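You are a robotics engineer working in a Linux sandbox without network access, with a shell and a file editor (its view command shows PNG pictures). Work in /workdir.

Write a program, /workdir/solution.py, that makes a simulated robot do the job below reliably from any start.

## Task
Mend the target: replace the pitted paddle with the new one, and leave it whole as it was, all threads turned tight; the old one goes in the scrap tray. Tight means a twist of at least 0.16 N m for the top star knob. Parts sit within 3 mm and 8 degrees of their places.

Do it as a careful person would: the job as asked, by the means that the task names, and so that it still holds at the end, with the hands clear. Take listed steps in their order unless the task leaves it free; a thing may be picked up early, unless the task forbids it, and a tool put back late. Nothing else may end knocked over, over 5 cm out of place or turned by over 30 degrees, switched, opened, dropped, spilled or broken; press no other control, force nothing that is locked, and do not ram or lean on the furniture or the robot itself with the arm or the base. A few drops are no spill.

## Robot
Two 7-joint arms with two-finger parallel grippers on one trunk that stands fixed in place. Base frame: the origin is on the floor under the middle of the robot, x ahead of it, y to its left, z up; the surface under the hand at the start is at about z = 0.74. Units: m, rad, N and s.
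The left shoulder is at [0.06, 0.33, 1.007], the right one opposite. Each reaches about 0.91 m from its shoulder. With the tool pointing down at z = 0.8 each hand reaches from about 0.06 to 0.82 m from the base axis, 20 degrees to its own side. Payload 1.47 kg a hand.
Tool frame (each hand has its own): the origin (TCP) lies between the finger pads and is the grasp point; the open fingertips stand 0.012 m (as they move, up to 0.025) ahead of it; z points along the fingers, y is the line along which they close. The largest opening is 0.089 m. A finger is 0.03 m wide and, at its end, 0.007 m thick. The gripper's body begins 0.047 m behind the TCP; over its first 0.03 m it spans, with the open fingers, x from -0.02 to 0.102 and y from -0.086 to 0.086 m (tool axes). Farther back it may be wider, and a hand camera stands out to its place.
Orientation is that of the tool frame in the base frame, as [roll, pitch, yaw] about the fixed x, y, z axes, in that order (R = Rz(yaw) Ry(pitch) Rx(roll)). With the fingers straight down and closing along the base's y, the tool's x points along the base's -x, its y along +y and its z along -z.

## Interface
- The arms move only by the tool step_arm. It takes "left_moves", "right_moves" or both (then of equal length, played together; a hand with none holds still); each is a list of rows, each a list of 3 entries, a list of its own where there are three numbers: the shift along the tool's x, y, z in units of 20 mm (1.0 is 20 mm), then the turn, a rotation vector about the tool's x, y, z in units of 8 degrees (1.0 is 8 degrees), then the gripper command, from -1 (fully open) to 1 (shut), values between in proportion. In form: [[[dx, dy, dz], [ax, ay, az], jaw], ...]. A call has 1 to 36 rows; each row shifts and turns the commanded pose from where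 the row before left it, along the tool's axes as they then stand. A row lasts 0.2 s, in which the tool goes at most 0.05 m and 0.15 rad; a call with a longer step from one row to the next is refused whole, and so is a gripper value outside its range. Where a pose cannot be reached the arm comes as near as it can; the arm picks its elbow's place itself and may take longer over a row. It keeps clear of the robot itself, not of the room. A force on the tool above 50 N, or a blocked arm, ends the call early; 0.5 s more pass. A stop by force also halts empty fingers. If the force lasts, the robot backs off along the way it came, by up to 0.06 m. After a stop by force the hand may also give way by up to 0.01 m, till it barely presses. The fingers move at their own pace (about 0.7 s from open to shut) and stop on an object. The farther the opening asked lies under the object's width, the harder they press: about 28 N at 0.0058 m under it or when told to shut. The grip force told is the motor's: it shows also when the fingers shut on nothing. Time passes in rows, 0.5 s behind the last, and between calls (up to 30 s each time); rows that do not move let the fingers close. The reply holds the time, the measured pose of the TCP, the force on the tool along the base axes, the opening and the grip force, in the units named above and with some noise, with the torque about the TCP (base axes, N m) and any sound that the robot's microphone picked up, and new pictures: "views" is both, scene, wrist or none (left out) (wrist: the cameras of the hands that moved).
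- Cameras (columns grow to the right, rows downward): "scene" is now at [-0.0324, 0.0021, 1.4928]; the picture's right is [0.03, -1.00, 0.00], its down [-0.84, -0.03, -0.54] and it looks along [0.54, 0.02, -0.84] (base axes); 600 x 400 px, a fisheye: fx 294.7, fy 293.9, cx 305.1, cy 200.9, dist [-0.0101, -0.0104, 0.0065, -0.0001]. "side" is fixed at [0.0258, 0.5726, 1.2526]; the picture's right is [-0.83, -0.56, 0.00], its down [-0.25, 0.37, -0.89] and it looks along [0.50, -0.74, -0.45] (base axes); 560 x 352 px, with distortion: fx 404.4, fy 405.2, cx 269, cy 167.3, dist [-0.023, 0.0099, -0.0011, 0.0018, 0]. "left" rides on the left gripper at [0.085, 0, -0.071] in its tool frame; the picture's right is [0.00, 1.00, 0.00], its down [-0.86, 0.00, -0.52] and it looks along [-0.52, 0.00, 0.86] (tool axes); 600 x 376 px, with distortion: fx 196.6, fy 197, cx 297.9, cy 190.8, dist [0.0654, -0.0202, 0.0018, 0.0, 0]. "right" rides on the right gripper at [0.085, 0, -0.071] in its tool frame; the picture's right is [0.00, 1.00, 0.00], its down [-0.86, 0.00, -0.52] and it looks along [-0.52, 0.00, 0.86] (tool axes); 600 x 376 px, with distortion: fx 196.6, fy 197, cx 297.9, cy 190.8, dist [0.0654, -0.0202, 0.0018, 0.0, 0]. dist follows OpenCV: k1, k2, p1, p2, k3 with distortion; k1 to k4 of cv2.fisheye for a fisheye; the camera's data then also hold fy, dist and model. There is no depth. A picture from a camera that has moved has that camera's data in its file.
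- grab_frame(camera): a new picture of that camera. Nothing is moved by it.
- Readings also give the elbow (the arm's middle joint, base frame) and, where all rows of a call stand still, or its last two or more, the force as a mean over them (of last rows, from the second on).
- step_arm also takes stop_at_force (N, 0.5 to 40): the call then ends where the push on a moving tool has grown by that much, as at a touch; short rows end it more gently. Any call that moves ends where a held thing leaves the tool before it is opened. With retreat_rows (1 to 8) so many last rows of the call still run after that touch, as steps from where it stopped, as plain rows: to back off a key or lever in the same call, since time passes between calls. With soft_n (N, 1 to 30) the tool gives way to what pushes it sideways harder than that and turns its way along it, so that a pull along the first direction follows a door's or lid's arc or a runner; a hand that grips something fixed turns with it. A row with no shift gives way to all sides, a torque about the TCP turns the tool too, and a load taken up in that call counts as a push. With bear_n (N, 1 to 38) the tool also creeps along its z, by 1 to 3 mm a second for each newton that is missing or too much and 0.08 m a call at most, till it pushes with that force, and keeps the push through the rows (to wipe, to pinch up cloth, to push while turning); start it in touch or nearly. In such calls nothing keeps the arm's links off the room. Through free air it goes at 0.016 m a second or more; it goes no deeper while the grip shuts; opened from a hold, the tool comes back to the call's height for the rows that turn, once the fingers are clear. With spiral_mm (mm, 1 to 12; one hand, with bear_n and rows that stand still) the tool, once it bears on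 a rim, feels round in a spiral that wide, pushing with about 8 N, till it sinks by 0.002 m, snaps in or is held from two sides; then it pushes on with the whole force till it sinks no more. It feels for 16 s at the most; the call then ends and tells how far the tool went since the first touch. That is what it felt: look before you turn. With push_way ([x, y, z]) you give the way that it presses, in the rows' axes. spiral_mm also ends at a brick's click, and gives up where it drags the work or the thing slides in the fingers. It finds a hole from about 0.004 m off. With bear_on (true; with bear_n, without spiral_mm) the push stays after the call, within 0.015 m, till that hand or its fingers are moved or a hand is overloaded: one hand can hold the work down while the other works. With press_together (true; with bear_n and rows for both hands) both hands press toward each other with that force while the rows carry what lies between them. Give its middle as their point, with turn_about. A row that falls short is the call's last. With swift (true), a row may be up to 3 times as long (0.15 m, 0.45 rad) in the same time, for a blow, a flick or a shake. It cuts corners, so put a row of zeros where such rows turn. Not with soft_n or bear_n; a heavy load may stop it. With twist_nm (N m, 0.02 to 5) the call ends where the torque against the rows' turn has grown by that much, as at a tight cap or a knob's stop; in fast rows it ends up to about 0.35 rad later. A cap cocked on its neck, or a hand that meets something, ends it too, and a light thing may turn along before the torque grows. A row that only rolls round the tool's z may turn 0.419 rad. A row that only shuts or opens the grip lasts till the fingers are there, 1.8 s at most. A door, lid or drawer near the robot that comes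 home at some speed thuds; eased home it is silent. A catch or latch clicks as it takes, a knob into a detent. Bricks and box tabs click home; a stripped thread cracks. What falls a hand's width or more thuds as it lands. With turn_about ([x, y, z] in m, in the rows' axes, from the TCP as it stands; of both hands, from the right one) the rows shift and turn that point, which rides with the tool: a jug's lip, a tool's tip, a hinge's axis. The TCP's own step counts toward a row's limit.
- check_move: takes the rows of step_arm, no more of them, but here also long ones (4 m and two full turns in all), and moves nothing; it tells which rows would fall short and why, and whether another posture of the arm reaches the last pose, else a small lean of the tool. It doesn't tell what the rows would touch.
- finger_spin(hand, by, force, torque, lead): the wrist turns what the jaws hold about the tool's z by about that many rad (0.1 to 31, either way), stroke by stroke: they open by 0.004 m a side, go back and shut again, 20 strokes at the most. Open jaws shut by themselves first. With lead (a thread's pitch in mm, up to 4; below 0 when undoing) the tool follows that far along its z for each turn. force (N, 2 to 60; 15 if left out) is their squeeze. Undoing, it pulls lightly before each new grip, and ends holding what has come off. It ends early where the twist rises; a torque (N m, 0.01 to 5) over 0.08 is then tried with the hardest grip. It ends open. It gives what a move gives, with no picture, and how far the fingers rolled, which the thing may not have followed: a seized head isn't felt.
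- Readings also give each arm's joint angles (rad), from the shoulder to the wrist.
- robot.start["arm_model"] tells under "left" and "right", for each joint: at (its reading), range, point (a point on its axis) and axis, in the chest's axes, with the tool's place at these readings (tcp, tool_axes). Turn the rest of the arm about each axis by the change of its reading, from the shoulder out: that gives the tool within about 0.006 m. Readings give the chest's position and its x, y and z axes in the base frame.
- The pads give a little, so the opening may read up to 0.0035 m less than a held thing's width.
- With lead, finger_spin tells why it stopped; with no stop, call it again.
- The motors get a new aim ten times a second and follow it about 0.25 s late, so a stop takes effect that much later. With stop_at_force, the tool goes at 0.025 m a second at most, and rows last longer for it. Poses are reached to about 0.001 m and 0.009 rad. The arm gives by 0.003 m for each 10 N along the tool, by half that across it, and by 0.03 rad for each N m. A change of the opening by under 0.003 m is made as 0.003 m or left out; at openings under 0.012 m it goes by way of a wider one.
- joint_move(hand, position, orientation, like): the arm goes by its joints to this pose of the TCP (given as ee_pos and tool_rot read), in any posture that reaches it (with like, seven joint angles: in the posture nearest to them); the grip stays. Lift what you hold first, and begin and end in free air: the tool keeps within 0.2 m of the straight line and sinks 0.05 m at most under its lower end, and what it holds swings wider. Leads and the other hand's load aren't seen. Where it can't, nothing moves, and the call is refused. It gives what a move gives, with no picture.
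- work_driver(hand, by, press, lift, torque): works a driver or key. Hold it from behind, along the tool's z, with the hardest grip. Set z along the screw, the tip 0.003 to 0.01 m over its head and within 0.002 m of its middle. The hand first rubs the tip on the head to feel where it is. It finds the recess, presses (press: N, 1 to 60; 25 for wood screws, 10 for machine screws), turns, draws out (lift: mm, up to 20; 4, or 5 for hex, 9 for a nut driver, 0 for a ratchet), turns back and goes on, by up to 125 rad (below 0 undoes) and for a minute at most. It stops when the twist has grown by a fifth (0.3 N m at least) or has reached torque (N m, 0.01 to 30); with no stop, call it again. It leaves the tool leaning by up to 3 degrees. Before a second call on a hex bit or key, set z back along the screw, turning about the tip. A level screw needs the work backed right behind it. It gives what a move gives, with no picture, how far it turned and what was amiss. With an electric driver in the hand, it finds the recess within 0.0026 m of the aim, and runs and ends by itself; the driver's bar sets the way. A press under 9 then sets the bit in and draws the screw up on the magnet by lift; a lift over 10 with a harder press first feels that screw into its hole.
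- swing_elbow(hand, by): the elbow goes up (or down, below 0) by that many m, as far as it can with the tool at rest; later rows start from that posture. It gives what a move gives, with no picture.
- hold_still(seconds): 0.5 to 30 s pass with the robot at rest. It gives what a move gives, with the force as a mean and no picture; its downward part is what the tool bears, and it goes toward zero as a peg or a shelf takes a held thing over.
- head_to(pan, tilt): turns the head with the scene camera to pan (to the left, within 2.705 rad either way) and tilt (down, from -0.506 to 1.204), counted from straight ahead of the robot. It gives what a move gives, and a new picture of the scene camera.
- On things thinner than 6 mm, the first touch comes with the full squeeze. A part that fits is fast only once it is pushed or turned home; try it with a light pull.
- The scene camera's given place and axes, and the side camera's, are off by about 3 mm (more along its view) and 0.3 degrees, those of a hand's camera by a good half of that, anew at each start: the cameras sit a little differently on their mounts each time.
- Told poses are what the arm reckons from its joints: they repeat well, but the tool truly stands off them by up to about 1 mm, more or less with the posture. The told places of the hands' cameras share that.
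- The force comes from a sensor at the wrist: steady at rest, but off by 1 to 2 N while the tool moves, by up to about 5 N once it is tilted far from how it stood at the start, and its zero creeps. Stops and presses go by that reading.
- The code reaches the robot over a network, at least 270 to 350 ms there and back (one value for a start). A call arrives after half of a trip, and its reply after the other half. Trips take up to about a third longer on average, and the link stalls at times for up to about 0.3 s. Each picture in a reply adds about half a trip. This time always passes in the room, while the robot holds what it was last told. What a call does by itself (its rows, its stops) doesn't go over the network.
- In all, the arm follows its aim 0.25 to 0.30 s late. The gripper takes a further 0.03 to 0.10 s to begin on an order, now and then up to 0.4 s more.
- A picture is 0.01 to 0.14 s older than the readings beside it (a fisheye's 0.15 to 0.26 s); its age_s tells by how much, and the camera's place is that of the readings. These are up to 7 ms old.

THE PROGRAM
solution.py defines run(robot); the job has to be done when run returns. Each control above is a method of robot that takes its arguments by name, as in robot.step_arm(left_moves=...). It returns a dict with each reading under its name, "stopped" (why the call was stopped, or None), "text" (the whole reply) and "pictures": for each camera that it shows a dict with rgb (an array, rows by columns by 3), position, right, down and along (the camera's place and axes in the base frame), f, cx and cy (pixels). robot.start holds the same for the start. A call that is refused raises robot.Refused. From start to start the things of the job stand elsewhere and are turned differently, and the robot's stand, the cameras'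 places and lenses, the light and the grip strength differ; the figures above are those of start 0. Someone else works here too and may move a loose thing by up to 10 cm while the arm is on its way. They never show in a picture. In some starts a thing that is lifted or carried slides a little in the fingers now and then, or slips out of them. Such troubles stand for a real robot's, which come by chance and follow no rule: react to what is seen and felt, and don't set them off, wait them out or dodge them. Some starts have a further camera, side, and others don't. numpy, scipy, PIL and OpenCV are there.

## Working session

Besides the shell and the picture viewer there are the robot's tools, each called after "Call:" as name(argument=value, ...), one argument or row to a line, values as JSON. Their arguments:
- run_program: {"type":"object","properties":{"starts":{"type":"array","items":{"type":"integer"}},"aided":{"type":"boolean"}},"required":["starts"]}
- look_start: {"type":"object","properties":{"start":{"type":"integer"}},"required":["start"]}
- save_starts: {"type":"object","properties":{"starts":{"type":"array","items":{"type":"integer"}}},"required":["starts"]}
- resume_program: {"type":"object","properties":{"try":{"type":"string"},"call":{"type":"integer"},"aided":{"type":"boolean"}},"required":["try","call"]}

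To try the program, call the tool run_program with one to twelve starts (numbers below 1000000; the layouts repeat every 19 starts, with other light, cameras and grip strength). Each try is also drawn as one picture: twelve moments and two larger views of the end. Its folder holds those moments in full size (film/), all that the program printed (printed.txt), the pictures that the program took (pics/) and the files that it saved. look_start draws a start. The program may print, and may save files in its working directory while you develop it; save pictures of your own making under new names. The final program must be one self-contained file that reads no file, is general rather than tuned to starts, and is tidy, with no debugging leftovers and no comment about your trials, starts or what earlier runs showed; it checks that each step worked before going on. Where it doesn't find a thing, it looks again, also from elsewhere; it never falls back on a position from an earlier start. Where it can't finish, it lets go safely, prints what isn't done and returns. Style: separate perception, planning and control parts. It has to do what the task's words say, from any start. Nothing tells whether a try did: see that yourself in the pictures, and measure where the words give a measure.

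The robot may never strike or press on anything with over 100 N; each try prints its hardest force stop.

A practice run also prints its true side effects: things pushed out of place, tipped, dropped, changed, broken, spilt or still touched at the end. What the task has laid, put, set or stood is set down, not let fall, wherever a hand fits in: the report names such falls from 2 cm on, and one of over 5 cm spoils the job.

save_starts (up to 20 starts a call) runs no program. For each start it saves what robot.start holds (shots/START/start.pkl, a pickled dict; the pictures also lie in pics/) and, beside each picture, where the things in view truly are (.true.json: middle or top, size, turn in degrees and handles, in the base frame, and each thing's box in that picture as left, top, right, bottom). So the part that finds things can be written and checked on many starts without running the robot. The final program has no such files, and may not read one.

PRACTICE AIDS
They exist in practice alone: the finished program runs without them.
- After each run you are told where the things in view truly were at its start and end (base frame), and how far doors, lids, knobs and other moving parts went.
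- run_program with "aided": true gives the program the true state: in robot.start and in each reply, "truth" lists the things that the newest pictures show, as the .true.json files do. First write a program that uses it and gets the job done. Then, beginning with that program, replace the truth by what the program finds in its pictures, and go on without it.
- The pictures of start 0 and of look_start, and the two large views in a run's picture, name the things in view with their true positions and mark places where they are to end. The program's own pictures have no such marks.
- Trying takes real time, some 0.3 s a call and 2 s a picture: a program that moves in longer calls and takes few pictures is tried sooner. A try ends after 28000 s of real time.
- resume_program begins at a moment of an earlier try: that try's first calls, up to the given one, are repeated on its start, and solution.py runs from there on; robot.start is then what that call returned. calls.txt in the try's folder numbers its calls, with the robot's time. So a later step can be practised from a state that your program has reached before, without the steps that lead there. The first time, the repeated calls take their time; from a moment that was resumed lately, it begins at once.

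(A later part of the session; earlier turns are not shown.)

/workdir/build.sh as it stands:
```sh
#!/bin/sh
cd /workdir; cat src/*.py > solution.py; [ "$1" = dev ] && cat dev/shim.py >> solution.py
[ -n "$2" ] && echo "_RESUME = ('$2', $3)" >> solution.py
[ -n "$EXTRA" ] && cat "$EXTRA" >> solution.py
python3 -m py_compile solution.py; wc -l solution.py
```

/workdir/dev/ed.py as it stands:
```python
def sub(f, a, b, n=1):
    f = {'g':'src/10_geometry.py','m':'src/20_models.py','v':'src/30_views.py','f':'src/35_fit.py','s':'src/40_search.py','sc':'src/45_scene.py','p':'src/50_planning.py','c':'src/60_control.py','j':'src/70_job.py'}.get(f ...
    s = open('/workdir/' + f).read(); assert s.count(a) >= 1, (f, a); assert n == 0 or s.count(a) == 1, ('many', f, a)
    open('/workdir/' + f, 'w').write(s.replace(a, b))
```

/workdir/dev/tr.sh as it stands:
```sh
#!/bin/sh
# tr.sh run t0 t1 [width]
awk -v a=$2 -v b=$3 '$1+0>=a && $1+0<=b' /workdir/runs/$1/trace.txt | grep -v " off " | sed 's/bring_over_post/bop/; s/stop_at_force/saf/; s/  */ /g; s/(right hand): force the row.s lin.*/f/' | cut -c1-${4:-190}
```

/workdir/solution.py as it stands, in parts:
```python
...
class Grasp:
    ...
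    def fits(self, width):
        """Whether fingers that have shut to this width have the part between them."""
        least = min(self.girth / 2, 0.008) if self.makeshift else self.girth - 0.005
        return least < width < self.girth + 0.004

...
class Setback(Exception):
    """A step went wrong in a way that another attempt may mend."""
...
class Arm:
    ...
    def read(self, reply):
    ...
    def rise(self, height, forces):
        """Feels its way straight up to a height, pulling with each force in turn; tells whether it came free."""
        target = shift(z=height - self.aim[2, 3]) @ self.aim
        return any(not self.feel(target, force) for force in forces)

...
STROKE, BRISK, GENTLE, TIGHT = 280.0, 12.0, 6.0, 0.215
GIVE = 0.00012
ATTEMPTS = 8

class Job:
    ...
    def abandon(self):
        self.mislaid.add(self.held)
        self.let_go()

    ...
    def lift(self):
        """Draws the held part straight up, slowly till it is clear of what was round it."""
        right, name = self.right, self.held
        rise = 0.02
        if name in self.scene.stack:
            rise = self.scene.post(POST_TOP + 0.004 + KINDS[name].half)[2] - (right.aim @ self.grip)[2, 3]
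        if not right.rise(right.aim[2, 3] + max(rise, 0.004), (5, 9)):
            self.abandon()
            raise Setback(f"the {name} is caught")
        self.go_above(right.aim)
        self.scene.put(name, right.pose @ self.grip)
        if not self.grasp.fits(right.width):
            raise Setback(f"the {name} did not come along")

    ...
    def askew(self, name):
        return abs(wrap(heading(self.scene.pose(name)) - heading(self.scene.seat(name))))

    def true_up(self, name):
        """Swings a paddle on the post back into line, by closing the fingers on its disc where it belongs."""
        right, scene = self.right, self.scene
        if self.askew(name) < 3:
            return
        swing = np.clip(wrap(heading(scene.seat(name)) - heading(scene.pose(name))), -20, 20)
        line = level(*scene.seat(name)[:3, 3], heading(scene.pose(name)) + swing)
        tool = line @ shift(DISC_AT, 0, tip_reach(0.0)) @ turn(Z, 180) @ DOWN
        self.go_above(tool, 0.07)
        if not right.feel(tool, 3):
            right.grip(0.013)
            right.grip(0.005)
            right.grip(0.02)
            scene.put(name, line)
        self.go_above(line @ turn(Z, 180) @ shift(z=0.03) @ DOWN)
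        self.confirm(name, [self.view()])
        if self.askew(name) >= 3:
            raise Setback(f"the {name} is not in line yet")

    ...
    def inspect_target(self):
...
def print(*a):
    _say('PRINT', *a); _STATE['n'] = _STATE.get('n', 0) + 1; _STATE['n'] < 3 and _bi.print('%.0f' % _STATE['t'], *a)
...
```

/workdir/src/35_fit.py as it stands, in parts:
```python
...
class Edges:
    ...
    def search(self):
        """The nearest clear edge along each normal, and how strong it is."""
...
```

```bash
cd /workdir; python3 dev/sum.py 032 | grep -v grip_on; dev/tr.sh 032_start112 208 245 200 | grep -v "refine"
```

```text
110 (L15) ok t 671.5 cpu 39 seek 2 Tz ['0.25'] 4 side 3.1 heard []  
     312.7  put on the new paddle: the part slipped out of the fingers
111 (L16) ok t 650.1 cpu 25 seek 2 Tz ['0.25'] 5 side 3.1 heard []  
112 (L17) ok t 572.0 cpu 26 seek 1 Tz ['0.23'] 5 side 3.4 heard []  
     224.1  take off the sleeve: the upper sleeve is caught
113 (L18) ok t 619.4 cpu 25 seek 4 Tz ['0.24'] 7 side 4.1 heard []  
114 (L0) ok t 624.9 cpu 25 seek 5 Tz ['0.22'] 5 side 5.5 heard []  
115 (L1) ok t 636.4 cpu 25 seek 3 Tz ['0.22'] 7 side 7.2 heard []  
116 (L2) ok t 558.5 cpu 27 seek 1 Tz ['0.23'] 5 side 5.8 heard []  
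117 (L3) ok t 573.5 cpu 25 seek 2 Tz ['0.23'] 5 side 5.8 heard []  
118 (L4) ok t 620.7 cpu 26 seek 1 Tz ['0.24'] 5 side 5.1 heard []  
120 (L6) ok t 647.5 cpu 28 seek 1 Tz ['0.24'] 6 side 3.8 heard []  
123 (L9) ok t 588.4 cpu 27 seek 0 Tz ['0.26'] 6 side 4.3 heard []  
     340.7  put back the sleeve: the part slipped out of the fingers
126 (L12) ok t 639.5 cpu 31 seek 2 Tz ['0.23'] 7 side 4.6 heard []  
     351.4  put back the sleeve: the part slipped out of the fingers
 208.3 #82 lower.leave.move r 3 [ 0.5527 -0.1923 0.8242] F [-0.1, -0.3, 0.1] Tz 0.0 w 0.0384 
 211.0 #84 leave.go_above.travel r 6 [ 0.5524 -0.1929 0.9852] F [-0.1, 0.0, -0.1] Tz 0.01 w 0.0384 
 211.0 grasp upper sleeve back 0.149 cost 0.0 open 0.036 [0. 0. 0.0223] yaw -265 room 0.0086
 212.8 #85 close_on.go_above.travel r 4 [ 0.4702 -0.0822 0.985 ] F [0.0, -0.4, 0.0] Tz 0.01 w 0.0354 
 212.8 grasp upper sleeve back 0.151 cost 0.0 open 0.036 [0. 0. 0.0223] yaw -265 room 0.0091
 214.9 #87 close_on.hover.move r 3 [ 0.4703 -0.0827 0.9137] F [0.0, 0.3, 0.6] Tz 0.01 w 0.0354 
 217.2 #88 close_on.reach_for.feel r 7 {'saf': 4} [ 0.4703 -0.0824 0.8831] F [0.0, -0.2, 0.2] Tz 0.01 w 0.0354 
 218.7 #89 close_on.reach_for.grip r 1 [ 0.4706 -0.0826 0.8836] F [1.2, -0.7, 0.9] Tz 0.01 w 0.0167 
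 221.4 #90 rise.<genexpr>.feel r 14 {'saf': 5} [ 0.4709 -0.0826 0.9179] F [1.8, 0.8, -1.2] Tz -0.01 w 0.0095 STOP 9 f
 222.9 #91 rise.<genexpr>.feel r 7 {'saf': 9} [ 0.4697 -0.0833 0.9182] F [-1.6, -1.4, -2.3] Tz 0.01 w 0.0095 STOP 3 f
 224.1 #92 abandon.let_go.grip r 1 [ 0.4706 -0.0826 0.9191] F [-0.1, -0.3, 0.2] Tz 0.0 w 0.0364 
 225.2 #93 recover.grip r 1 [ 0.4705 -0.0827 0.9189] F [0.0, -0.4, 0.0] Tz 0.0 w 0.0364 
 228.9 #94 rise.<genexpr>.feel r 14 {'saf': 6} [ 0.4703 -0.0826 0.986 ] F [0.0, -0.1, -0.1] Tz 0.01 w 0.0364 
 236.6 #95 look_near.view_from.travel r 34 [ 0.4834 -0.1519 0.9857] F [-0.1, 0.0, -0.1] Tz 0.0 w 0.0364 
 238.8 #97 look_near.view_from.travel r 4 [ 0.457 -0.0148 0.9859] F [0.3, 0.1, -0.1] Tz 0.01 w 0.0364 
 238.8 grasp upper sleeve back 0.157 cost 0.0 open 0.036 [0. 0. 0.0223] yaw 5 room 0.0085
 241.7 #99 close_on.go_above.travel r 2 [ 0.4702 -0.0826 0.9854] F [0.0, 0.2, 0.5] Tz 0.0 w 0.0364 
 241.7 grasp upper sleeve back 0.159 cost 0.0 open 0.036 [0. 0. 0.0223] yaw 5 room 0.0090
 243.9 #101 close_on.hover.move r 3 [ 0.4694 -0.0829 0.9136] F [0.1, -0.4, 0.3] Tz 0.01 w 0.0364 
```

```bash
cd /workdir; cat > /tmp/e1.py <<'E'
exec(open('/workdir/dev/ed.py').read())
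sub('j', '''        if not right.rise(right.aim[2, 3] + max(rise, 0.004), (5, 9)):
            self.abandon()
            raise Setback(f"the {name} is caught")
''', '''        height = right.aim[2, 3] + max(rise, 0.004)
        if not (right.rise(height, (5,)) or self.grasp.fits(right.width) and right.rise(height, (9,))):
            self.abandon()
            raise Setback(f"the {name} is caught or has slipped")
''')
E
python3 /tmp/e1.py; awk 'length>120' src/*.py; ./build.sh; grep -n -i "truth\|open(\|pickle\|_say\|start[0-9]" solution.py; tail -8 solution.py; cp solution.py fallback_v3.py; python3 -c "print([(s,s%19) for s in range(200,219)])"
```

```text
1956 solution.py
                    or is_paddle(name) and self.askew(name) > 8):
                raise Setback(f"the {name} is not in its place")


def run(robot):
    undone = Job(robot).do()
    if undone:
        print("Not done: " + "; ".join(undone))
[(200, 10), (201, 11), (202, 12), (203, 13), (204, 14), (205, 15), (206, 16), (207, 17), (208, 18), (209, 0), (210, 1), (211, 2), (212, 3), (213, 4), (214, 5), (215, 6), (216, 7), (217, 8), (218, 9)]
```

Call:
run_program(
  starts=[200,201,202,203,204,205,206,207,208,209],
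)

```text
start 200: the program ran to its end; ended at 582 s after 239 calls; force stops 0; side effects: none; picture: runs/033_start200/film.png
truly, at the start (base frame, m): target stand middle [0.628, -0.038, 0.826], turned -87.0 degrees; white paddle middle [0.63, -0.078, 0.789], turned -87.0 degrees; brass sleeve middle [0.628, -0.038, 0.813], turned -87.0 degrees; new paddle middle [0.487, -0.199, 0.765], turned 147.0 degrees; brass sleeve middle [0.628, -0.038, 0.861], turned -87.0 degrees; yellow paddle middle [0.63, -0.078, 0.884], turned -87.0 degrees; top star knob middle [0.628, -0.038, 0.914], turned -87.0 degrees; pitted paddle middle [0.626, 0.002, 0.837], turned 93.0 degrees; scrap tray top [0.535, 0.19, 0.744], turned -90.0 degrees; scrap tray middle [0.535, 0.19, 0.755], turned -90.0 degrees
truly, at the end (base frame, m): target stand middle [0.628, -0.038, 0.826], turned -87.0 degrees; white paddle middle [0.63, -0.078, 0.789], turned -87.0 degrees; brass sleeve middle [0.628, -0.038, 0.813], turned -87.0 degrees; new paddle middle [0.626, 0.002, 0.836], turned 92.0 degrees; brass sleeve middle [0.627, -0.038, 0.861], turned 28.0 degrees; yellow paddle middle [0.63, -0.078, 0.884], turned -87.0 degrees; top star knob middle [0.628, -0.038, 0.914], turned -54.0 degrees; pitted paddle middle [0.537, 0.188, 0.763], turned 48.0 degrees; scrap tray top [0.535, 0.19, 0.744], turned -90.0 degrees; patch pack middle [0.445, -0.38, 0.749], turned -86.0 degrees; mop box middle [0.545, -0.38, 0.748], turned -86.0 degrees; mailer left inner wall middle [0.48, -0.508, 0.741], turned to 0.0 degrees (shut 90.0, open 0.0); mailer left front ear middle [0.396, -0.58, 0.741], turned to -0.0 degrees (shut 90.0, open 0.0); mailer left wall top middle [0.48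, -0.54, 0.741], turned to 0.0 degrees (shut 90.0, open 0.0); wooden peg block middle [0.558, -0.235, 0.765], turned -75.0 degrees; mailer left outer wall middle [0.48, -0.572, 0.741], turned to -0.0 degrees (shut 90.0, open 0.0)
truly, parts that move: mailer left inner wall turns from 90 (shut) to 0 (open) degrees: 0 at the start, 0 to 0 on the way, 0 at the end; mailer left front ear turns from 90 (shut) to 0 (open) degrees: -0 at the start, -0 to -0 on the way, -0 at the end; mailer left wall top turns from 90 (shut) to 0 (open) degrees: 0 at the start, 0 to 0 on the way, 0 at the end; mailer left outer wall turns from 90 (shut) to 0 (open) degrees: -0 at the start, -0 to -0 on the way, -0 at the end; mailer left back ear turns from 90 (shut) to 0 (open) degrees: 0 at the start, 0 to 0 on the way, 0 at the end

start 201: the program ran to its end; ended at 601 s after 242 calls; force stops 0; side effects: none; picture: runs/033_start201/film.png
truly, at the start (base frame, m): target stand middle [0.622, -0.082, 0.826], turned -98.0 degrees; white paddle middle [0.616, -0.122, 0.789], turned -98.0 degrees; brass sleeve middle [0.622, -0.082, 0.813], turned -97.0 degrees; new paddle middle [0.479, -0.294, 0.765], turned -166.0 degrees; brass sleeve middle [0.622, -0.081, 0.861], turned -97.0 degrees; yellow paddle middle [0.616, -0.122, 0.884], turned -98.0 degrees; top star knob middle [0.622, -0.082, 0.914], turned -98.0 degrees; pitted paddle middle [0.627, -0.042, 0.836], turned 83.0 degrees; scrap tray top [0.535, 0.14, 0.744], turned -90.0 degrees; scrap tray middle [0.535, 0.14, 0.755], turned -90.0 degrees
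truly, at the end (base frame, m): target stand middle [0.622, -0.082, 0.826], turned -98.0 degrees; white paddle middle [0.617, -0.122, 0.789], turned -97.0 degrees; brass sleeve middle [0.622, -0.081, 0.813], turned -97.0 degrees; new paddle middle [0.627, -0.042, 0.836], turned 83.0 degrees; brass sleeve middle [0.622, -0.082, 0.861], turned -11.0 degrees; yellow paddle middle [0.617, -0.122, 0.884], turned -97.0 degrees; top star knob middle [0.622, -0.082, 0.914], turned -115.0 degrees; pitted paddle middle [0.538, 0.141, 0.763], turned 45.0 degrees; scrap tray top [0.535, 0.14, 0.744], turned -90.0 degrees; patch pack middle [0.445, -0.43, 0.749], turned -86.0 degrees; mop box middle [0.545, -0.43, 0.748], turned -86.0 degrees; mailer left inner wall middle [0.48, -0.558, 0.741], turned to 0.0 degrees (shut 90.0, open 0.0)
truly, parts that move: mailer left inner wall turns from 90 (shut) to 0 (open) degrees: 0 at the start, 0 to 0 on the way, 0 at the end; mailer left wall top turns from 90 (shut) to 0 (open) degrees: 0 at the start, 0 to 0 on the way, 0 at the end; mailer left back ear turns from 90 (shut) to 0 (open) degrees: 0 at the start, 0 to 0 on the way, 0 at the end; mailer left outer wall turns from 90 (shut) to 0 (open) degrees: -0 at the start, -0 to -0 on the way, -0 at the end

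start 202: the program ran to its end; ended at 596 s after 237 calls; force stops 0; side effects: none; picture: runs/033_start202/film.png
truly, at the start (base frame, m): target stand middle [0.532, -0.103, 0.826], turned -55.0 degrees; white paddle middle [0.555, -0.136, 0.789], turned -55.0 degrees; brass sleeve middle [0.532, -0.103, 0.813], turned -55.0 degrees; new paddle middle [0.453, -0.315, 0.773], turned -105.0 degrees; brass sleeve middle [0.532, -0.102, 0.861], turned -55.0 degrees; yellow paddle middle [0.555, -0.136, 0.884], turned -55.0 degrees; top star knob middle [0.532, -0.103, 0.914], turned -55.0 degrees; pitted paddle middle [0.509, -0.07, 0.836], turned 125.0 degrees; scrap tray top [0.535, 0.14, 0.744], turned -90.0 degrees; scrap tray middle [0.535, 0.14, 0.755], turned -90.0 degrees
truly, at the end (base frame, m): target stand middle [0.532, -0.103, 0.826], turned -55.0 degrees; white paddle middle [0.555, -0.135, 0.789], turned -54.0 degrees; brass sleeve middle [0.532, -0.103, 0.813], turned -54.0 degrees; new paddle middle [0.508, -0.07, 0.836], turned 126.0 degrees; brass sleeve middle [0.532, -0.103, 0.861], turned 32.0 degrees; yellow paddle middle [0.555, -0.136, 0.884], turned -55.0 degrees; top star knob middle [0.532, -0.103, 0.914], turned -100.0 degrees; pitted paddle middle [0.537, 0.143, 0.763], turned 45.0 degrees; scrap tray top [0.535, 0.14, 0.744], turned -90.0 degrees; patch pack middle [0.445, -0.43, 0.749], turned -86.0 degrees; wooden peg block middle [0.51, -0.311, 0.765], turned -90.0 degrees; mop box middle [0.545, -0.43, 0.748], turned -86.0 degrees; mailer left inner wall middle [0.48, -0.558, 0.741], turned to 0.0 degrees (shut 90.0, open 0.0)
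truly, parts that move: mailer left inner wall turns from 90 (shut) to 0 (open) degrees: 0 at the start, 0 to 0 on the way, 0 at the end; mailer left wall top turns from 90 (shut) to 0 (open) degrees: 0 at the start, 0 to 0 on the way, 0 at the end; mailer left back ear turns from 90 (shut) to 0 (open) degrees: 0 at the start, 0 to 0 on the way, 0 at the end; mailer left outer wall turns from 90 (shut) to 0 (open) degrees: -0 at the start, -0 to -0 on the way, -0 at the end

start 203: the program ran to its end; ended at 585 s after 237 calls; force stops 0; side effects: none; picture: runs/033_start203/film.png
truly, at the start (base frame, m): target stand middle [0.467, -0.065, 0.826], turned -131.0 degrees; white paddle middle [0.441, -0.095, 0.789], turned -131.0 degrees; brass sleeve middle [0.467, -0.065, 0.813], turned -131.0 degrees; new paddle middle [0.656, -0.154, 0.759], turned -52.0 degrees; brass sleeve middle [0.468, -0.064, 0.861], turned -131.0 degrees; yellow paddle middle [0.441, -0.095, 0.884], turned -131.0 degrees; top star knob middle [0.467, -0.065, 0.914], turned -131.0 degrees; pitted paddle middle [0.494, -0.034, 0.836], turned 49.0 degrees; scrap tray top [0.535, 0.14, 0.744], turned -90.0 degrees
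truly, at the end (base frame, m): target stand middle [0.467, -0.064, 0.826], turned -132.0 degrees; white paddle middle [0.441, -0.093, 0.789], turned -132.0 degrees; brass sleeve middle [0.467, -0.063, 0.813], turned -132.0 degrees; new paddle middle [0.494, -0.033, 0.836], turned 48.0 degrees; brass sleeve middle [0.467, -0.063, 0.861], turned 0.0 degrees; yellow paddle middle [0.44, -0.094, 0.884], turned -132.0 degrees; top star knob middle [0.467, -0.064, 0.914], turned 158.0 degrees; pitted paddle middle [0.533, 0.143, 0.763], turned 45.0 degrees; scrap tray top [0.535, 0.141, 0.744], turned -90.0 degrees; patch pack middle [0.445, -0.43, 0.749], turned -86.0 degrees; mop box middle [0.545, -0.43, 0.748], turned -86.0 degrees; mailer left inner wall middle [0.48, -0.558, 0.741], turned to 0.0 degrees (shut 90.0, open 0.0)
truly, parts that move: mailer left inner wall turns from 90 (shut) to 0 (open) degrees: 0 at the start, 0 to 0 on the way, 0 at the end; mailer left wall top turns from 90 (shut) to 0 (open) degrees: 0 at the start, 0 to 0 on the way, 0 at the end; mailer left back ear turns from 90 (shut) to 0 (open) degrees: 0 at the start, 0 to 0 on the way, 0 at the end; mailer left outer wall turns from 90 (shut) to 0 (open) degrees: -0 at the start, -0 to -0 on the way, -0 at the end; mailer left front ear turns from 90 (shut) to 0 (open) degrees: -0 at the start, -0 to -0 on the way, -0 at the end

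start 204: the program ran to its end; ended at 639 s after 264 calls; force stops 0; side effects: none; picture: runs/033_start204/film.png
truly, at the start (base frame, m): target stand middle [0.475, -0.221, 0.826], turned -96.0 degrees; white paddle middle [0.471, -0.261, 0.789], turned -96.0 degrees; brass sleeve middle [0.475, -0.221, 0.813], turned -96.0 degrees; new paddle middle [0.315, -0.508, 0.746], turned -159.0 degrees; brass sleeve middle [0.475, -0.22, 0.861], turned -96.0 degrees; yellow paddle middle [0.471, -0.261, 0.884], turned -96.0 degrees; top star knob middle [0.475, -0.221, 0.914], turned -96.0 degrees; pitted paddle middle [0.479, -0.181, 0.837], turned 84.0 degrees; scrap tray top [0.385, -0.01, 0.744], turned -90.0 degrees; scrap tray middle [0.385, -0.01, 0.755], turned -90.0 degrees; wooden peg block middle [0.398, -0.424, 0.765], turned -92.0 degrees
truly, at the end (base frame, m): target stand middle [0.475, -0.221, 0.826], turned -96.0 degrees; white paddle middle [0.471, -0.261, 0.789], turned -96.0 degrees; brass sleeve middle [0.475, -0.221, 0.813], turned -96.0 degrees; new paddle middle [0.478, -0.18, 0.836], turned 85.0 degrees; brass sleeve middle [0.475, -0.221, 0.861], turned -8.0 degrees; yellow paddle middle [0.471, -0.261, 0.884], turned -96.0 degrees; top star knob middle [0.475, -0.221, 0.914], turned -155.0 degrees; pitted paddle middle [0.385, -0.007, 0.763], turned 45.0 degrees; scrap tray top [0.385, -0.01, 0.744], turned -90.0 degrees; wooden peg block middle [0.398, -0.424, 0.765], turned -92.0 degrees; patch pack middle [0.296, -0.584, 0.749], turned -86.0 degrees; mop box middle [0.395, -0.58, 0.748], turned -86.0 degrees
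truly, parts that move: mailer left inner wall turns from 90 (shut) to 0 (open) degrees: 0 at the start, 0 to 0 on the way, 0 at the end; mailer left wall top turns from 90 (shut) to 0 (open) degrees: 0 at the start, 0 to 0 on the way, 0 at the end; mailer left outer wall turns from 90 (shut) to 0 (open) degrees: -0 at the start, -0 to -0 on the way, -0 at the end; mailer left back ear turns from 90 (shut) to 0 (open) degrees: 0 at the start, 0 to 0 on the way, 0 at the end; mailer left lid wing turns from 90 (shut) to 0 (open) degrees: 0 at the start, 0 to 0 on the way, 0 at the end

start 205: the program ran to its end; ended at 782 s after 309 calls; force stops 0; side effects: none; picture: runs/033_start205/film.png
truly, at the start (base frame, m): target stand middle [0.581, -0.155, 0.826], turned -96.0 degrees; white paddle middle [0.577, -0.195, 0.789], turned -96.0 degrees; brass sleeve middle [0.581, -0.155, 0.813], turned -96.0 degrees; new paddle middle [0.524, -0.026, 0.759], turned -9.0 degrees; brass sleeve middle [0.581, -0.154, 0.861], turned -96.0 degrees; yellow paddle middle [0.577, -0.195, 0.884], turned -96.0 degrees; top star knob middle [0.581, -0.155, 0.914], turned -96.0 degrees; pitted paddle middle [0.586, -0.114, 0.837], turned 84.0 degrees; scrap tray top [0.535, 0.09, 0.744], turned -90.0 degrees; scrap tray middle [0.535, 0.09, 0.755], turned -90.0 degrees
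truly, at the end (base frame, m): target stand middle [0.581, -0.155, 0.826], turned -96.0 degrees; white paddle middle [0.577, -0.194, 0.789], turned -96.0 degrees; brass sleeve middle [0.581, -0.154, 0.813], turned -96.0 degrees; new paddle middle [0.587, -0.115, 0.836], turned 82.0 degrees; brass sleeve middle [0.582, -0.154, 0.861], turned -6.0 degrees; yellow paddle middle [0.578, -0.195, 0.884], turned -95.0 degrees; top star knob middle [0.581, -0.155, 0.914], turned -3.0 degrees; pitted paddle middle [0.536, 0.089, 0.763], turned 41.0 degrees; scrap tray top [0.535, 0.09, 0.744], turned -90.0 degrees; patch pack middle [0.445, -0.48, 0.749], turned -86.0 degrees; wooden peg block middle [0.54, -0.32, 0.765], turned -90.0 degrees; mop box middle [0.545, -0.48, 0.748], turned -86.0 degrees
truly, parts that move: mailer left inner wall turns from 90 (shut) to 0 (open) degrees: 0 at the start, 0 to 0 on the way, 0 at the end; mailer left wall top turns from 90 (shut) to 0 (open) degrees: 0 at the start, 0 to 0 on the way, 0 at the end; mailer left back ear turns from 90 (shut) to 0 (open) degrees: 0 at the start, 0 to 0 on the way, 0 at the end; mailer left outer wall turns from 90 (shut) to 0 (open) degrees: -0 at the start, -0 to -0 on the way, -0 at the end
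Trying to put on the new paddle: the part slipped out of the fingers
Trying to put back the yellow paddle: the part slipped out of the fingers
Trying to put back the yellow paddle: the part slipped out of the fingers

start 206: the program ran to its end; ended at 706 s after 283 calls; force stops 0; side effects: none; picture: runs/033_start206/film.png
truly, at the start (base frame, m): target stand middle [0.559, -0.15, 0.826], turned -98.0 degrees; white paddle middle [0.554, -0.19, 0.789], turned -98.0 degrees; brass sleeve middle [0.559, -0.15, 0.813], turned -98.0 degrees; new paddle middle [0.405, -0.349, 0.755], turned 104.0 degrees; brass sleeve middle [0.559, -0.149, 0.861], turned -98.0 degrees; yellow paddle middle [0.554, -0.19, 0.884], turned -98.0 degrees; top star knob middle [0.559, -0.15, 0.914], turned -98.0 degrees; pitted paddle middle [0.565, -0.11, 0.836], turned 82.0 degrees; scrap tray top [0.435, 0.09, 0.744], turned -90.0 degrees; scrap tray middle [0.435, 0.09, 0.755], turned -90.0 degrees; wooden peg block middle [0.399, -0.32, 0.765], turned -84.0 degrees
truly, at the end (base frame, m): target stand middle [0.559, -0.15, 0.826], turned -98.0 degrees; white paddle middle [0.554, -0.189, 0.789], turned -98.0 degrees; brass sleeve middle [0.559, -0.15, 0.813], turned -98.0 degrees; new paddle middle [0.565, -0.11, 0.836], turned 82.0 degrees; brass sleeve middle [0.559, -0.15, 0.861], turned -3.0 degrees; yellow paddle middle [0.554, -0.19, 0.884], turned -98.0 degrees; top star knob middle [0.559, -0.15, 0.914], turned -151.0 degrees; pitted paddle middle [0.437, 0.091, 0.763], turned 48.0 degrees; scrap tray top [0.435, 0.09, 0.744], turned -90.0 degrees; wooden peg block middle [0.399, -0.32, 0.765], turned -84.0 degrees; patch pack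 middle [0.345, -0.48, 0.749], turned -86.0 degrees; mop box middle [0.445, -0.48, 0.748], turned -86.0 degrees; mailer left inner wall middle [0.38, -0.608, 0.741], turned to 0.0 degrees (shut 90.0, open 0.0)
truly, parts that move: mailer left inner wall turns from 90 (shut) to 0 (open) degrees: 0 at the start, 0 to 0 on the way, 0 at the end; mailer left lid wing turns from 90 (shut) to 0 (open) degrees: 0 at the start, 0 to 0 on the way, 0 at the end; mailer left wall top turns from 90 (shut) to 0 (open) degrees: 0 at the start, 0 to 0 on the way, 0 at the end; mailer left outer wall turns from 90 (shut) to 0 (open) degrees: -0 at the start, -0 to -0 on the way, -0 at the end; mailer left back ear turns from 90 (shut) to 0 (open) degrees: 0 at the start, 0 to 0 on the way, 0 at the end
Trying to put back the yellow paddle: the part slipped out of the fingers
Trying to put back the yellow paddle: the part slipped out of the fingers

start 207: the program ran to its end; ended at 555 s after 234 calls; force stops 0; side effects: none; picture: runs/033_start207/film.png
truly, at the start (base frame, m): target stand middle [0.47, -0.083, 0.826], turned -70.0 degrees; white paddle middle [0.484, -0.121, 0.789], turned -70.0 degrees; brass sleeve middle [0.47, -0.083, 0.813], turned -70.0 degrees; new paddle middle [0.332, -0.107, 0.759], turned 151.0 degrees; brass sleeve middle [0.47, -0.082, 0.861], turned -70.0 degrees; yellow paddle middle [0.484, -0.121, 0.884], turned -70.0 degrees; top star knob middle [0.47, -0.083, 0.914], turned -70.0 degrees; pitted paddle middle [0.457, -0.045, 0.837], turned 110.0 degrees; scrap tray top [0.385, 0.14, 0.744], turned -90.0 degrees; wooden peg block middle [0.39, -0.27, 0.765], turned -90.0 degrees; scrap tray middle [0.385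, 0.14, 0.755], turned -90.0 degrees
truly, at the end (base frame, m): target stand middle [0.47, -0.083, 0.826], turned -70.0 degrees; white paddle middle [0.484, -0.121, 0.789], turned -70.0 degrees; brass sleeve middle [0.47, -0.083, 0.813], turned -71.0 degrees; new paddle middle [0.457, -0.045, 0.836], turned 109.0 degrees; brass sleeve middle [0.47, -0.083, 0.861], turned -35.0 degrees; yellow paddle middle [0.484, -0.121, 0.884], turned -71.0 degrees; top star knob middle [0.47, -0.083, 0.914], turned -105.0 degrees; pitted paddle middle [0.385, 0.143, 0.763], turned 56.0 degrees; scrap tray top [0.385, 0.141, 0.744], turned -90.0 degrees; patch pack middle [0.295, -0.43, 0.749], turned -86.0 degrees; mop box middle [0.395, -0.43, 0.748], turned -86.0 degrees; wooden peg block middle [0.39, -0.27, 0.765], turned -90.0 degrees; mailer left inner wall middle [0.33, -0.558, 0.741], turned to 0.0 degrees (shut 90.0, open 0.0); mailer left wall top middle [0.33, -0.59, 0.741], turned to 0.0 degrees (shut 90.0, open 0.0); mailer left outer wall middle [0.33, -0.622, 0.741], turned to -0.0 degrees (shut 90.0, open 0.0)
truly, parts that move: mailer left inner wall turns from 90 (shut) to 0 (open) degrees: 0 at the start, 0 to 0 on the way, 0 at the end; mailer left wall top turns from 90 (shut) to 0 (open) degrees: 0 at the start, 0 to 0 on the way, 0 at the end; mailer left outer wall turns from 90 (shut) to 0 (open) degrees: -0 at the start, -0 to -0 on the way, -0 at the end; mailer left lid wing turns from 90 (shut) to 0 (open) degrees: 0 at the start, 0 to 0 on the way, 0 at the end; mailer left back ear turns from 90 (shut) to 0 (open) degrees: 0 at the start, 0 to 0 on the way, 0 at the end

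start 208: the program ran to its end; ended at 624 s after 243 calls; force stops 0; side effects: none; picture: runs/033_start208/film.png
truly, at the start (base frame, m): target stand middle [0.392, -0.096, 0.826], turned -113.0 degrees; white paddle middle [0.377, -0.133, 0.789], turned -113.0 degrees; brass sleeve middle [0.392, -0.096, 0.813], turned -113.0 degrees; new paddle middle [0.51, -0.321, 0.773], turned -43.0 degrees; brass sleeve middle [0.393, -0.096, 0.861], turned -113.0 degrees; yellow paddle middle [0.377, -0.133, 0.884], turned -113.0 degrees; top star knob middle [0.392, -0.096, 0.914], turned -113.0 degrees; pitted paddle middle [0.408, -0.059, 0.836], turned 67.0 degrees; scrap tray top [0.435, 0.14, 0.744], turned -90.0 degrees; wooden peg block middle [0.488, -0.303, 0.765], turned -86.0 degrees; patch pack middle [0.345, -0.43, 0.749], turned -86.0 degrees; mop box middle [0.445, -0.43, 0.748], turned -86.0 degrees; scrap tray middle [0.435, 0.14, 0.755], turned -90.0 degrees
truly, at the end (base frame, m): target stand middle [0.392, -0.096, 0.826], turned -113.0 degrees; white paddle middle [0.377, -0.133, 0.789], turned -113.0 degrees; brass sleeve middle [0.393, -0.096, 0.813], turned -113.0 degrees; new paddle middle [0.406, -0.058, 0.836], turned 70.0 degrees; brass sleeve middle [0.392, -0.096, 0.861], turned 43.0 degrees; yellow paddle middle [0.378, -0.134, 0.884], turned -111.0 degrees; top star knob middle [0.392, -0.096, 0.914], turned -60.0 degrees; pitted paddle middle [0.436, 0.139, 0.763], turned 52.0 degrees; scrap tray top [0.435, 0.14, 0.744], turned -90.0 degrees; patch pack middle [0.345, -0.43, 0.749], turned -86.0 degrees; mop box middle [0.445, -0.43, 0.748], turned -86.0 degrees; wooden peg block middle [0.488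, -0.303, 0.765], turned -86.0 degrees; mailer left inner wall middle [0.38, -0.558, 0.741], turned to 0.0 degrees (shut 90.0, open 0.0); mailer left wall top middle [0.38, -0.59, 0.741], turned to 0.0 degrees (shut 90.0, open 0.0); mailer left outer wall middle [0.38, -0.622, 0.741], turned to -0.0 degrees (shut 90.0, open 0.0); mailer left front ear middle [0.296, -0.63, 0.741], turned to -0.0 degrees (shut 90.0, open 0.0)
truly, parts that move: mailer left inner wall turns from 90 (shut) to 0 (open) degrees: 0 at the start, 0 to 0 on the way, 0 at the end; mailer left wall top turns from 90 (shut) to 0 (open) degrees: 0 at the start, 0 to 0 on the way, 0 at the end; mailer left outer wall turns from 90 (shut) to 0 (open) degrees: -0 at the start, -0 to -0 on the way, -0 at the end; mailer left front ear turns from 90 (shut) to 0 (open) degrees: -0 at the start, -0 to -0 on the way, -0 at the end; mailer left lid wing turns from 90 (shut) to 0 (open) degrees: 0 at the start, 0 to 0 on the way, 0 at the end; mailer left back ear turns from 90 (shut) to 0 (open) degrees: 0 at the start, 0 to 0 on the way, 0 at the end

start 209: the program ran to its end; ended at 654 s after 266 calls; force stops 0; side effects: none; picture: runs/033_start209/film.png
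truly, at the start (base frame, m): target stand middle [0.546, -0.087, 0.826], turned -110.0 degrees; white paddle middle [0.532, -0.125, 0.789], turned -110.0 degrees; brass sleeve middle [0.546, -0.087, 0.813], turned -110.0 degrees; new paddle middle [0.398, -0.357, 0.746], turned 168.0 degrees; brass sleeve middle [0.546, -0.086, 0.861], turned -110.0 degrees; yellow paddle middle [0.532, -0.125, 0.884], turned -110.0 degrees; top star knob middle [0.546, -0.087, 0.914], turned -110.0 degrees; pitted paddle middle [0.56, -0.049, 0.837], turned 70.0 degrees; scrap tray top [0.485, 0.14, 0.744], turned -90.0 degrees; scrap tray middle [0.485, 0.14, 0.755], turned -90.0 degrees
truly, at the end (base frame, m): target stand middle [0.546, -0.088, 0.826], turned -110.0 degrees; white paddle middle [0.532, -0.125, 0.789], turned -110.0 degrees; brass sleeve middle [0.546, -0.087, 0.813], turned -110.0 degrees; new paddle middle [0.559, -0.049, 0.836], turned 71.0 degrees; brass sleeve middle [0.546, -0.087, 0.861], turned 33.0 degrees; yellow paddle middle [0.533, -0.126, 0.884], turned -109.0 degrees; top star knob middle [0.546, -0.088, 0.914], turned -41.0 degrees; pitted paddle middle [0.485, 0.138, 0.763], turned 48.0 degrees; scrap tray top [0.485, 0.14, 0.744], turned -90.0 degrees; patch pack middle [0.395, -0.43, 0.749], turned -86.0 degrees; wooden peg block middle [0.442, -0.272, 0.765], turned -97.0 degrees; mop box middle [0.495, -0.43, 0.748], turned -86.0 degrees; mailer left inner wall middle [0.43, -0.558, 0.741], turned to 0.0 degrees (shut 90.0, open 0.0); mailer left wall top middle [0.43, -0.59, 0.741], turned to 0.0 degrees (shut 90.0, open 0.0); mailer left front ear middle [0.346, -0.63, 0.741], turned to -0.0 degrees (shut 90.0, open 0.0)
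truly, parts that move: mailer left inner wall turns from 90 (shut) to 0 (open) degrees: 0 at the start, 0 to 0 on the way, 0 at the end; mailer left wall top turns from 90 (shut) to 0 (open) degrees: 0 at the start, 0 to 0 on the way, 0 at the end; mailer left front ear turns from 90 (shut) to 0 (open) degrees: -0 at the start, -0 to -0 on the way, -0 at the end; mailer left back ear turns from 90 (shut) to 0 (open) degrees: 0 at the start, 0 to 0 on the way, 0 at the end; mailer left lid wing turns from 90 (shut) to 0 (open) degrees: 0 at the start, 0 to 0 on the way, 0 at the end; mailer left outer wall turns from 90 (shut) to 0 (open) degrees: -0 at the start, -0 to -0 on the way, -0 at the end
Trying to screw the knob on tight: the fingers did not get hold of the knob
```

```bash
cd /workdir; cmp solution.py fallback_v3.py && echo same; cat runs/033_start*/printed.txt; echo; grep -c "inspect_target.true_up" runs/0[23]*/trace.txt | grep -v ":0"; echo; for d in runs/031_* runs/032_*; do echo -n "$(basename $d) tu=$(grep -c 'true_up.feel' $d/trace.txt) "; tac $d/trace.txt | grep -m2 -E "^ +(new|yellow) paddle at" | sed 's/  */ /g; s/paddle at .* err//; s/tilt.*//' | tr '\n' ' '; echo; done
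```

```text
same
Trying to put on the new paddle: the part slipped out of the fingers
Trying to put back the yellow paddle: the part slipped out of the fingers
Trying to put back the yellow paddle: the part slipped out of the fingers
Trying to put back the yellow paddle: the part slipped out of the fingers
Trying to put back the yellow paddle: the part slipped out of the fingers
Trying to screw the knob on tight: the fingers did not get hold of the knob

runs/027_start66/trace.txt:4

031_start61 tu=0  yellow  [ 0.6 1.2 -0.5] yaw -93.2/-93   new  [0.5 1.1 0.3] yaw 86.5/86  
031_start77 tu=0  yellow  [ 0.2 0.4 -0.6] yaw -18.6/-19   new  [-0.3 0.4 0.4] yaw 159.1/159  
031_start78 tu=0  yellow  [ 1. -0.5 0. ] yaw -97.3/-97   new  [ 0.5 -0.2 0.6] yaw 81.0/81  
031_start80 tu=0  yellow  [-0.9 1. -0.4] yaw -92.4/-92   new  [-0.9 1. 0.3] yaw 85.3/85  
031_start81 tu=0  yellow  [ 0.7 0.8 -0.4] yaw -96.9/-97   new  [1. 1.1 0. ] yaw 82.2/82  
031_start83 tu=0  yellow  [-1.5 0.9 -0.2] yaw -104.6/-105   new  [-2.1 0.6 -0.3] yaw 75.3/75  
031_start84 tu=0  yellow  [-1.2 -1.6 -0.2] yaw -92.4/-92   new  [-0.6 -0.8 0.3] yaw 84.4/85  
031_start86 tu=0  yellow  [ 0.3 -0.6 -0. ] yaw -87.8/-88   new  [0.5 0.5 0.4] yaw 90.5/91  
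031_start87 tu=0  yellow  [ 0.1 0.5 -0.6] yaw -97.6/-97   new  [1.1 0.9 0.3] yaw 82.2/82  
031_start89 tu=0  yellow  [ 0.9 -0.9 -0.8] yaw -131.0/-131   new  [ 0.3 -0.7 0.3] yaw 47.5/47  
031_start90 tu=0  yellow  [-0.8 0.2 -1.2] yaw -95.3/-95   new  [-0.8 0.4 -0.4] yaw 82.5/82  
031_start93 tu=0  yellow  [ 0.2 -1.9 -0.7] yaw -71.0/-71   new  [ 0.5 -1.7 0.4] yaw 109.6/110  
032_start110 tu=0  yellow  [ 1.4 0.4 -0.6] yaw -94.2/-94   new  [ 1. 0.2 -0.1] yaw 83.4/83  
032_start111 tu=0  yellow  [-0.2 -1.1 -0.7] yaw -98.8/-98   new  [ 0.5 -0.6 -0. ] yaw 83.5/84  
032_start112 tu=0  yellow  [-0.6 0.4 -0.8] yaw -70.1/-70   new  [-0.7 0.6 -0. ] yaw 109.3/110  
032_start113 tu=0  yellow  [-0.6 0.3 -0.9] yaw -113.6/-113   new  [-0.6 0.4 -0.1] yaw 67.2/67  
032_start114 tu=0  yellow  [ 0.4 1.5 -0.4] yaw -109.4/-110   new  [0.1 1. 0.3] yaw 71.2/71  
032_start115 tu=0  yellow  [-1.4 0.4 -0.7] yaw -19.5/-20   new  [-1.1 1.1 0.9] yaw 159.8/160  
032_start116 tu=0  yellow  [-1. -0.6 -0.7] yaw -97.7/-98   new  [-0.9 -0.2 0.2] yaw 81.8/82  
032_start117 tu=0  yellow  [-1.1 0.5 -0.8] yaw -51.1/-51   new  [-1. 0.3 0.5] yaw 129.3/130  
032_start118 tu=0  yellow  [ 0.4 -0. -0.3] yaw -94.2/-94   new  [ 0.6 0.7 -0.8] yaw 83.8/84  
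032_start120 tu=0  yellow  [ 0.8 0.7 -0.4] yaw -100.7/-100   new  [ 0.5 0.9 -1.1] yaw 79.7/80  
032_start123 tu=0  yellow  [-0.8 -0.8 -1.4] yaw -70.6/-71   new  [-0.5 -1. -1. ] yaw 106.5/106  
032_start126 tu=0  yellow  [ 1.2 -0. -0.6] yaw -56.0/-56   new  [ 1.5 -0.6 0.4] yaw 125.5/126  
```

View /workdir/runs/033_start205/film.png

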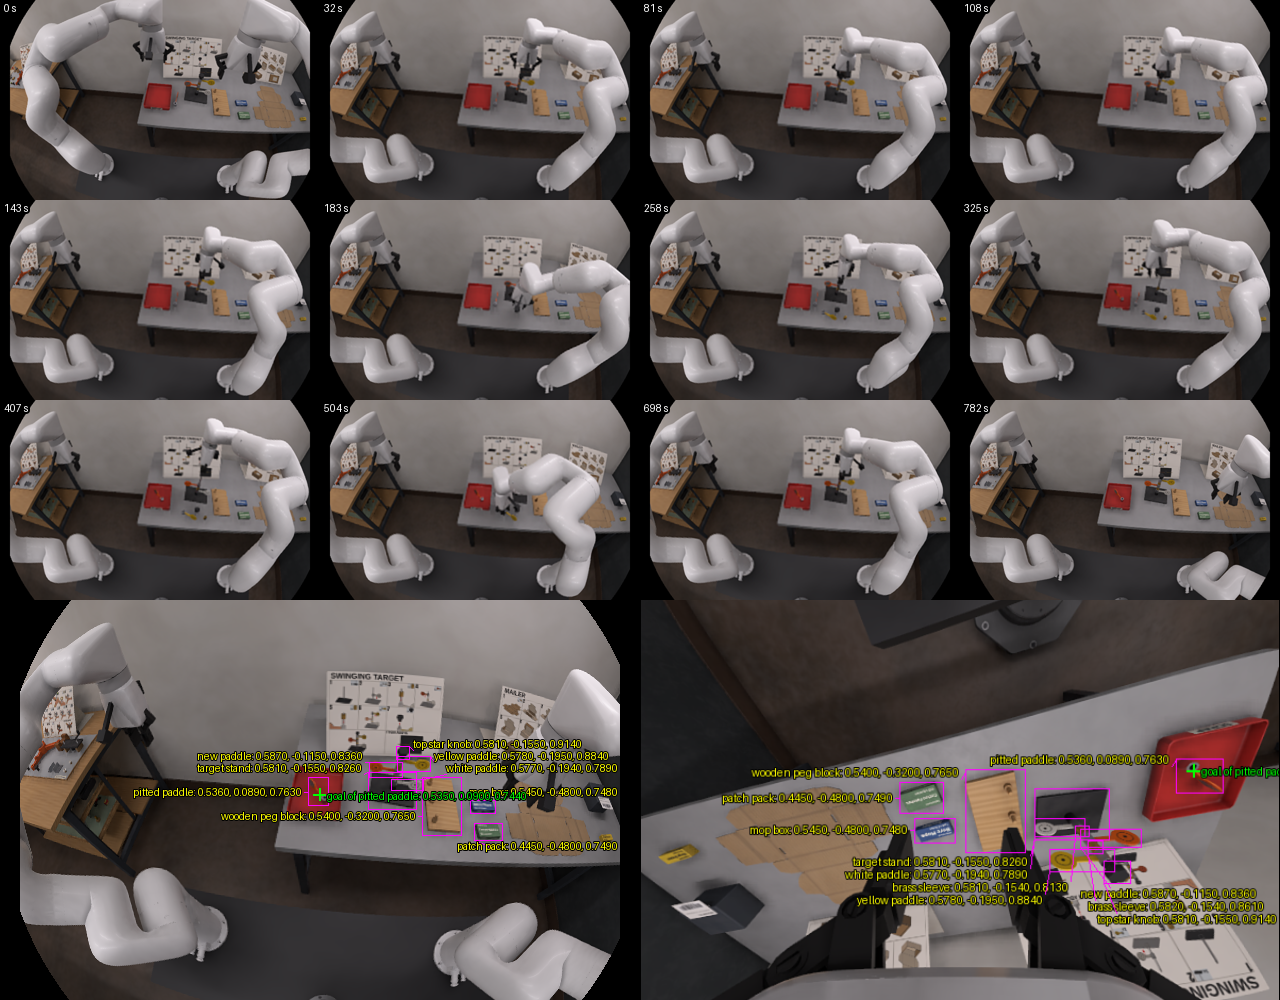

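```bash
cd /workdir; grep -n -B6 -A10 "inspect_target.true_up.feel" runs/027_start66/trace.txt | grep -v " off " | sed 's/  */ /g' | cut -c1-170; echo; python3 - <<'E'
import glob,re
for d in sorted(glob.glob('/workdir/runs/0[123]*/trace.txt')):
    L=[l for l in open(d).read().split('\n') if ' off ' not in l]
    st=[re.search(r'yaw (\S+)/(\S+)',l).groups() for l in L if re.match(r' +stand at',l)]
    for i,l in enumerate(L):
        if 'true_up.feel' in l:
            b=[x for x in L[:i] if re.search(r'(refine (new|yellow) paddle)',x)][-1]
            a=[x for x in L[i:] if re.search(r'(refine (new|yellow) paddle)',x)][:1]
            g=lambda x: re.search(r'yaw (\S+)',x).group(1)
            print(d[14:26],b.split()[2],'stand',st[0] if st else '', 'before',g(b),'after',g(a[0]) if a else '')
E
```

```text
522- new paddle at [ 0.487 -0.082 0.837] err [-0.7 0.4 0.2] yaw 105.0/105 tilt 1.4/1 
523- upper sleeve at [ 0.487 -0.082 0.861] err [-0.9 -0.7 0.2] yaw 15.4/18 tilt 0.8/1 
524- yellow paddle at [ 0.487 -0.082 0.885] err [-1.4 -0.4 -0.3] yaw -71.9/-72 tilt 2.0/3 
525- knob at [ 0.487 -0.082 0.914] err [-0.8 0. 0.5] yaw -81.4/-82 tilt 0.2/0
526- 579.6 #232 true_up.go_above.travel r 16 [ 0.4659 -0.0169 0.9852] F [-0.6, -0.5, -0.1] Tz 0.0 w 0.0701 
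528: 585.4 #233 inspect_target.true_up.feel r 25 {'stop_at_force': 3} [ 0.465 -0.0167 0.8619] F [-0.4, -0.4, 0.3] Tz 0.0 w 0.0701 
530- 587.0 #234 inspect_target.true_up.grip r 1 [ 0.465 -0.0169 0.862 ] F [-0.5, -0.4, 0.3] Tz 0.0 w 0.0131 
532- 588.3 #235 inspect_target.true_up.grip r 1 [ 0.465 -0.0169 0.862 ] F [-0.4, -0.3, 0.3] Tz 0.0 w 0.0045 
534- 589.6 #236 inspect_target.true_up.grip r 1 [ 0.465 -0.0168 0.862 ] F [-0.6, -0.4, 0.3] Tz 0.0 w 0.0205 
536- 591.6 #237 true_up.go_above.travel r 6 [ 0.4868 -0.082 0.9849] F [-0.4, -0.3, 0.1] Tz 0.0 w 0.0205 
538- 591.6 refine new paddle 1 0.98 at [ 0.487 -0.082 0.838] err [-1.2 -0.4 2.1] yaw 109.1/109 tilt 0.9/2

018_start37/ yellow stand ('-112.9', '-113') before -112.9/-113 after 68.1/68
019_start46/ new stand ('-94.2', '-94') before 74.7/74 after 84.2/84
019_start46/ yellow stand ('-94.2', '-94') before -94.7/-95 after 84.7/85
023_start46/ yellow stand ('-94.1', '-94') before -93.9/-94 after 84.4/84
024_start22/ new stand ('-51.4', '-51') before 131.6/131 after 129.0/129
024_start27/ new stand ('-94.0', '-94') before 76.1/76 after 85.3/85
026_start14/ new stand ('-96.4', '-96') before 83.7/84 after 72.1/72
026_start14/ yellow stand ('-96.4', '-96') before -42.6/-134 after -115.7/-116
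026_start14/ yellow stand ('-96.4', '-96') before -115.7/-116 after -110.8/-111
026_start14/ yellow stand ('-96.4', '-96') before 64.5/-111 after -110.6/-111
027_start66/ yellow stand ('-71.8', '-72') before -72.0/-72 after 109.1/109
030_start60/ new stand ('-51.7', '-51') before 131.4/131 after 129.0/129
```

```bash
cd /workdir; cat > /tmp/e1.py <<'E'
exec(open('/workdir/dev/ed.py').read())
sub('j', '''        if self.askew(name) < 3:
            return
''', '''        if self.askew(name) < IN_LINE:
            return
''')
sub('j', '''        if self.askew(name) >= 3:
''', '''        if self.askew(name) > 1.5 * IN_LINE:
''')
sub('j', '''GIVE = 0.00012
''', '''GIVE, IN_LINE = 0.00012, 2.0
''')
E
python3 /tmp/e1.py; awk 'length>120' src/*.py; ./build.sh; diff fallback_v3.py solution.py; grep -n -i "truth\|open(\|pickle\|_say" solution.py
```

```text
1956 solution.py
1386c1386
< GIVE = 0.00012
---
> GIVE, IN_LINE = 0.00012, 2.0
1840c1840
<         if self.askew(name) < 3:
---
>         if self.askew(name) < IN_LINE:
1853c1853
<         if self.askew(name) >= 3:
---
>         if self.askew(name) > 1.5 * IN_LINE:
```

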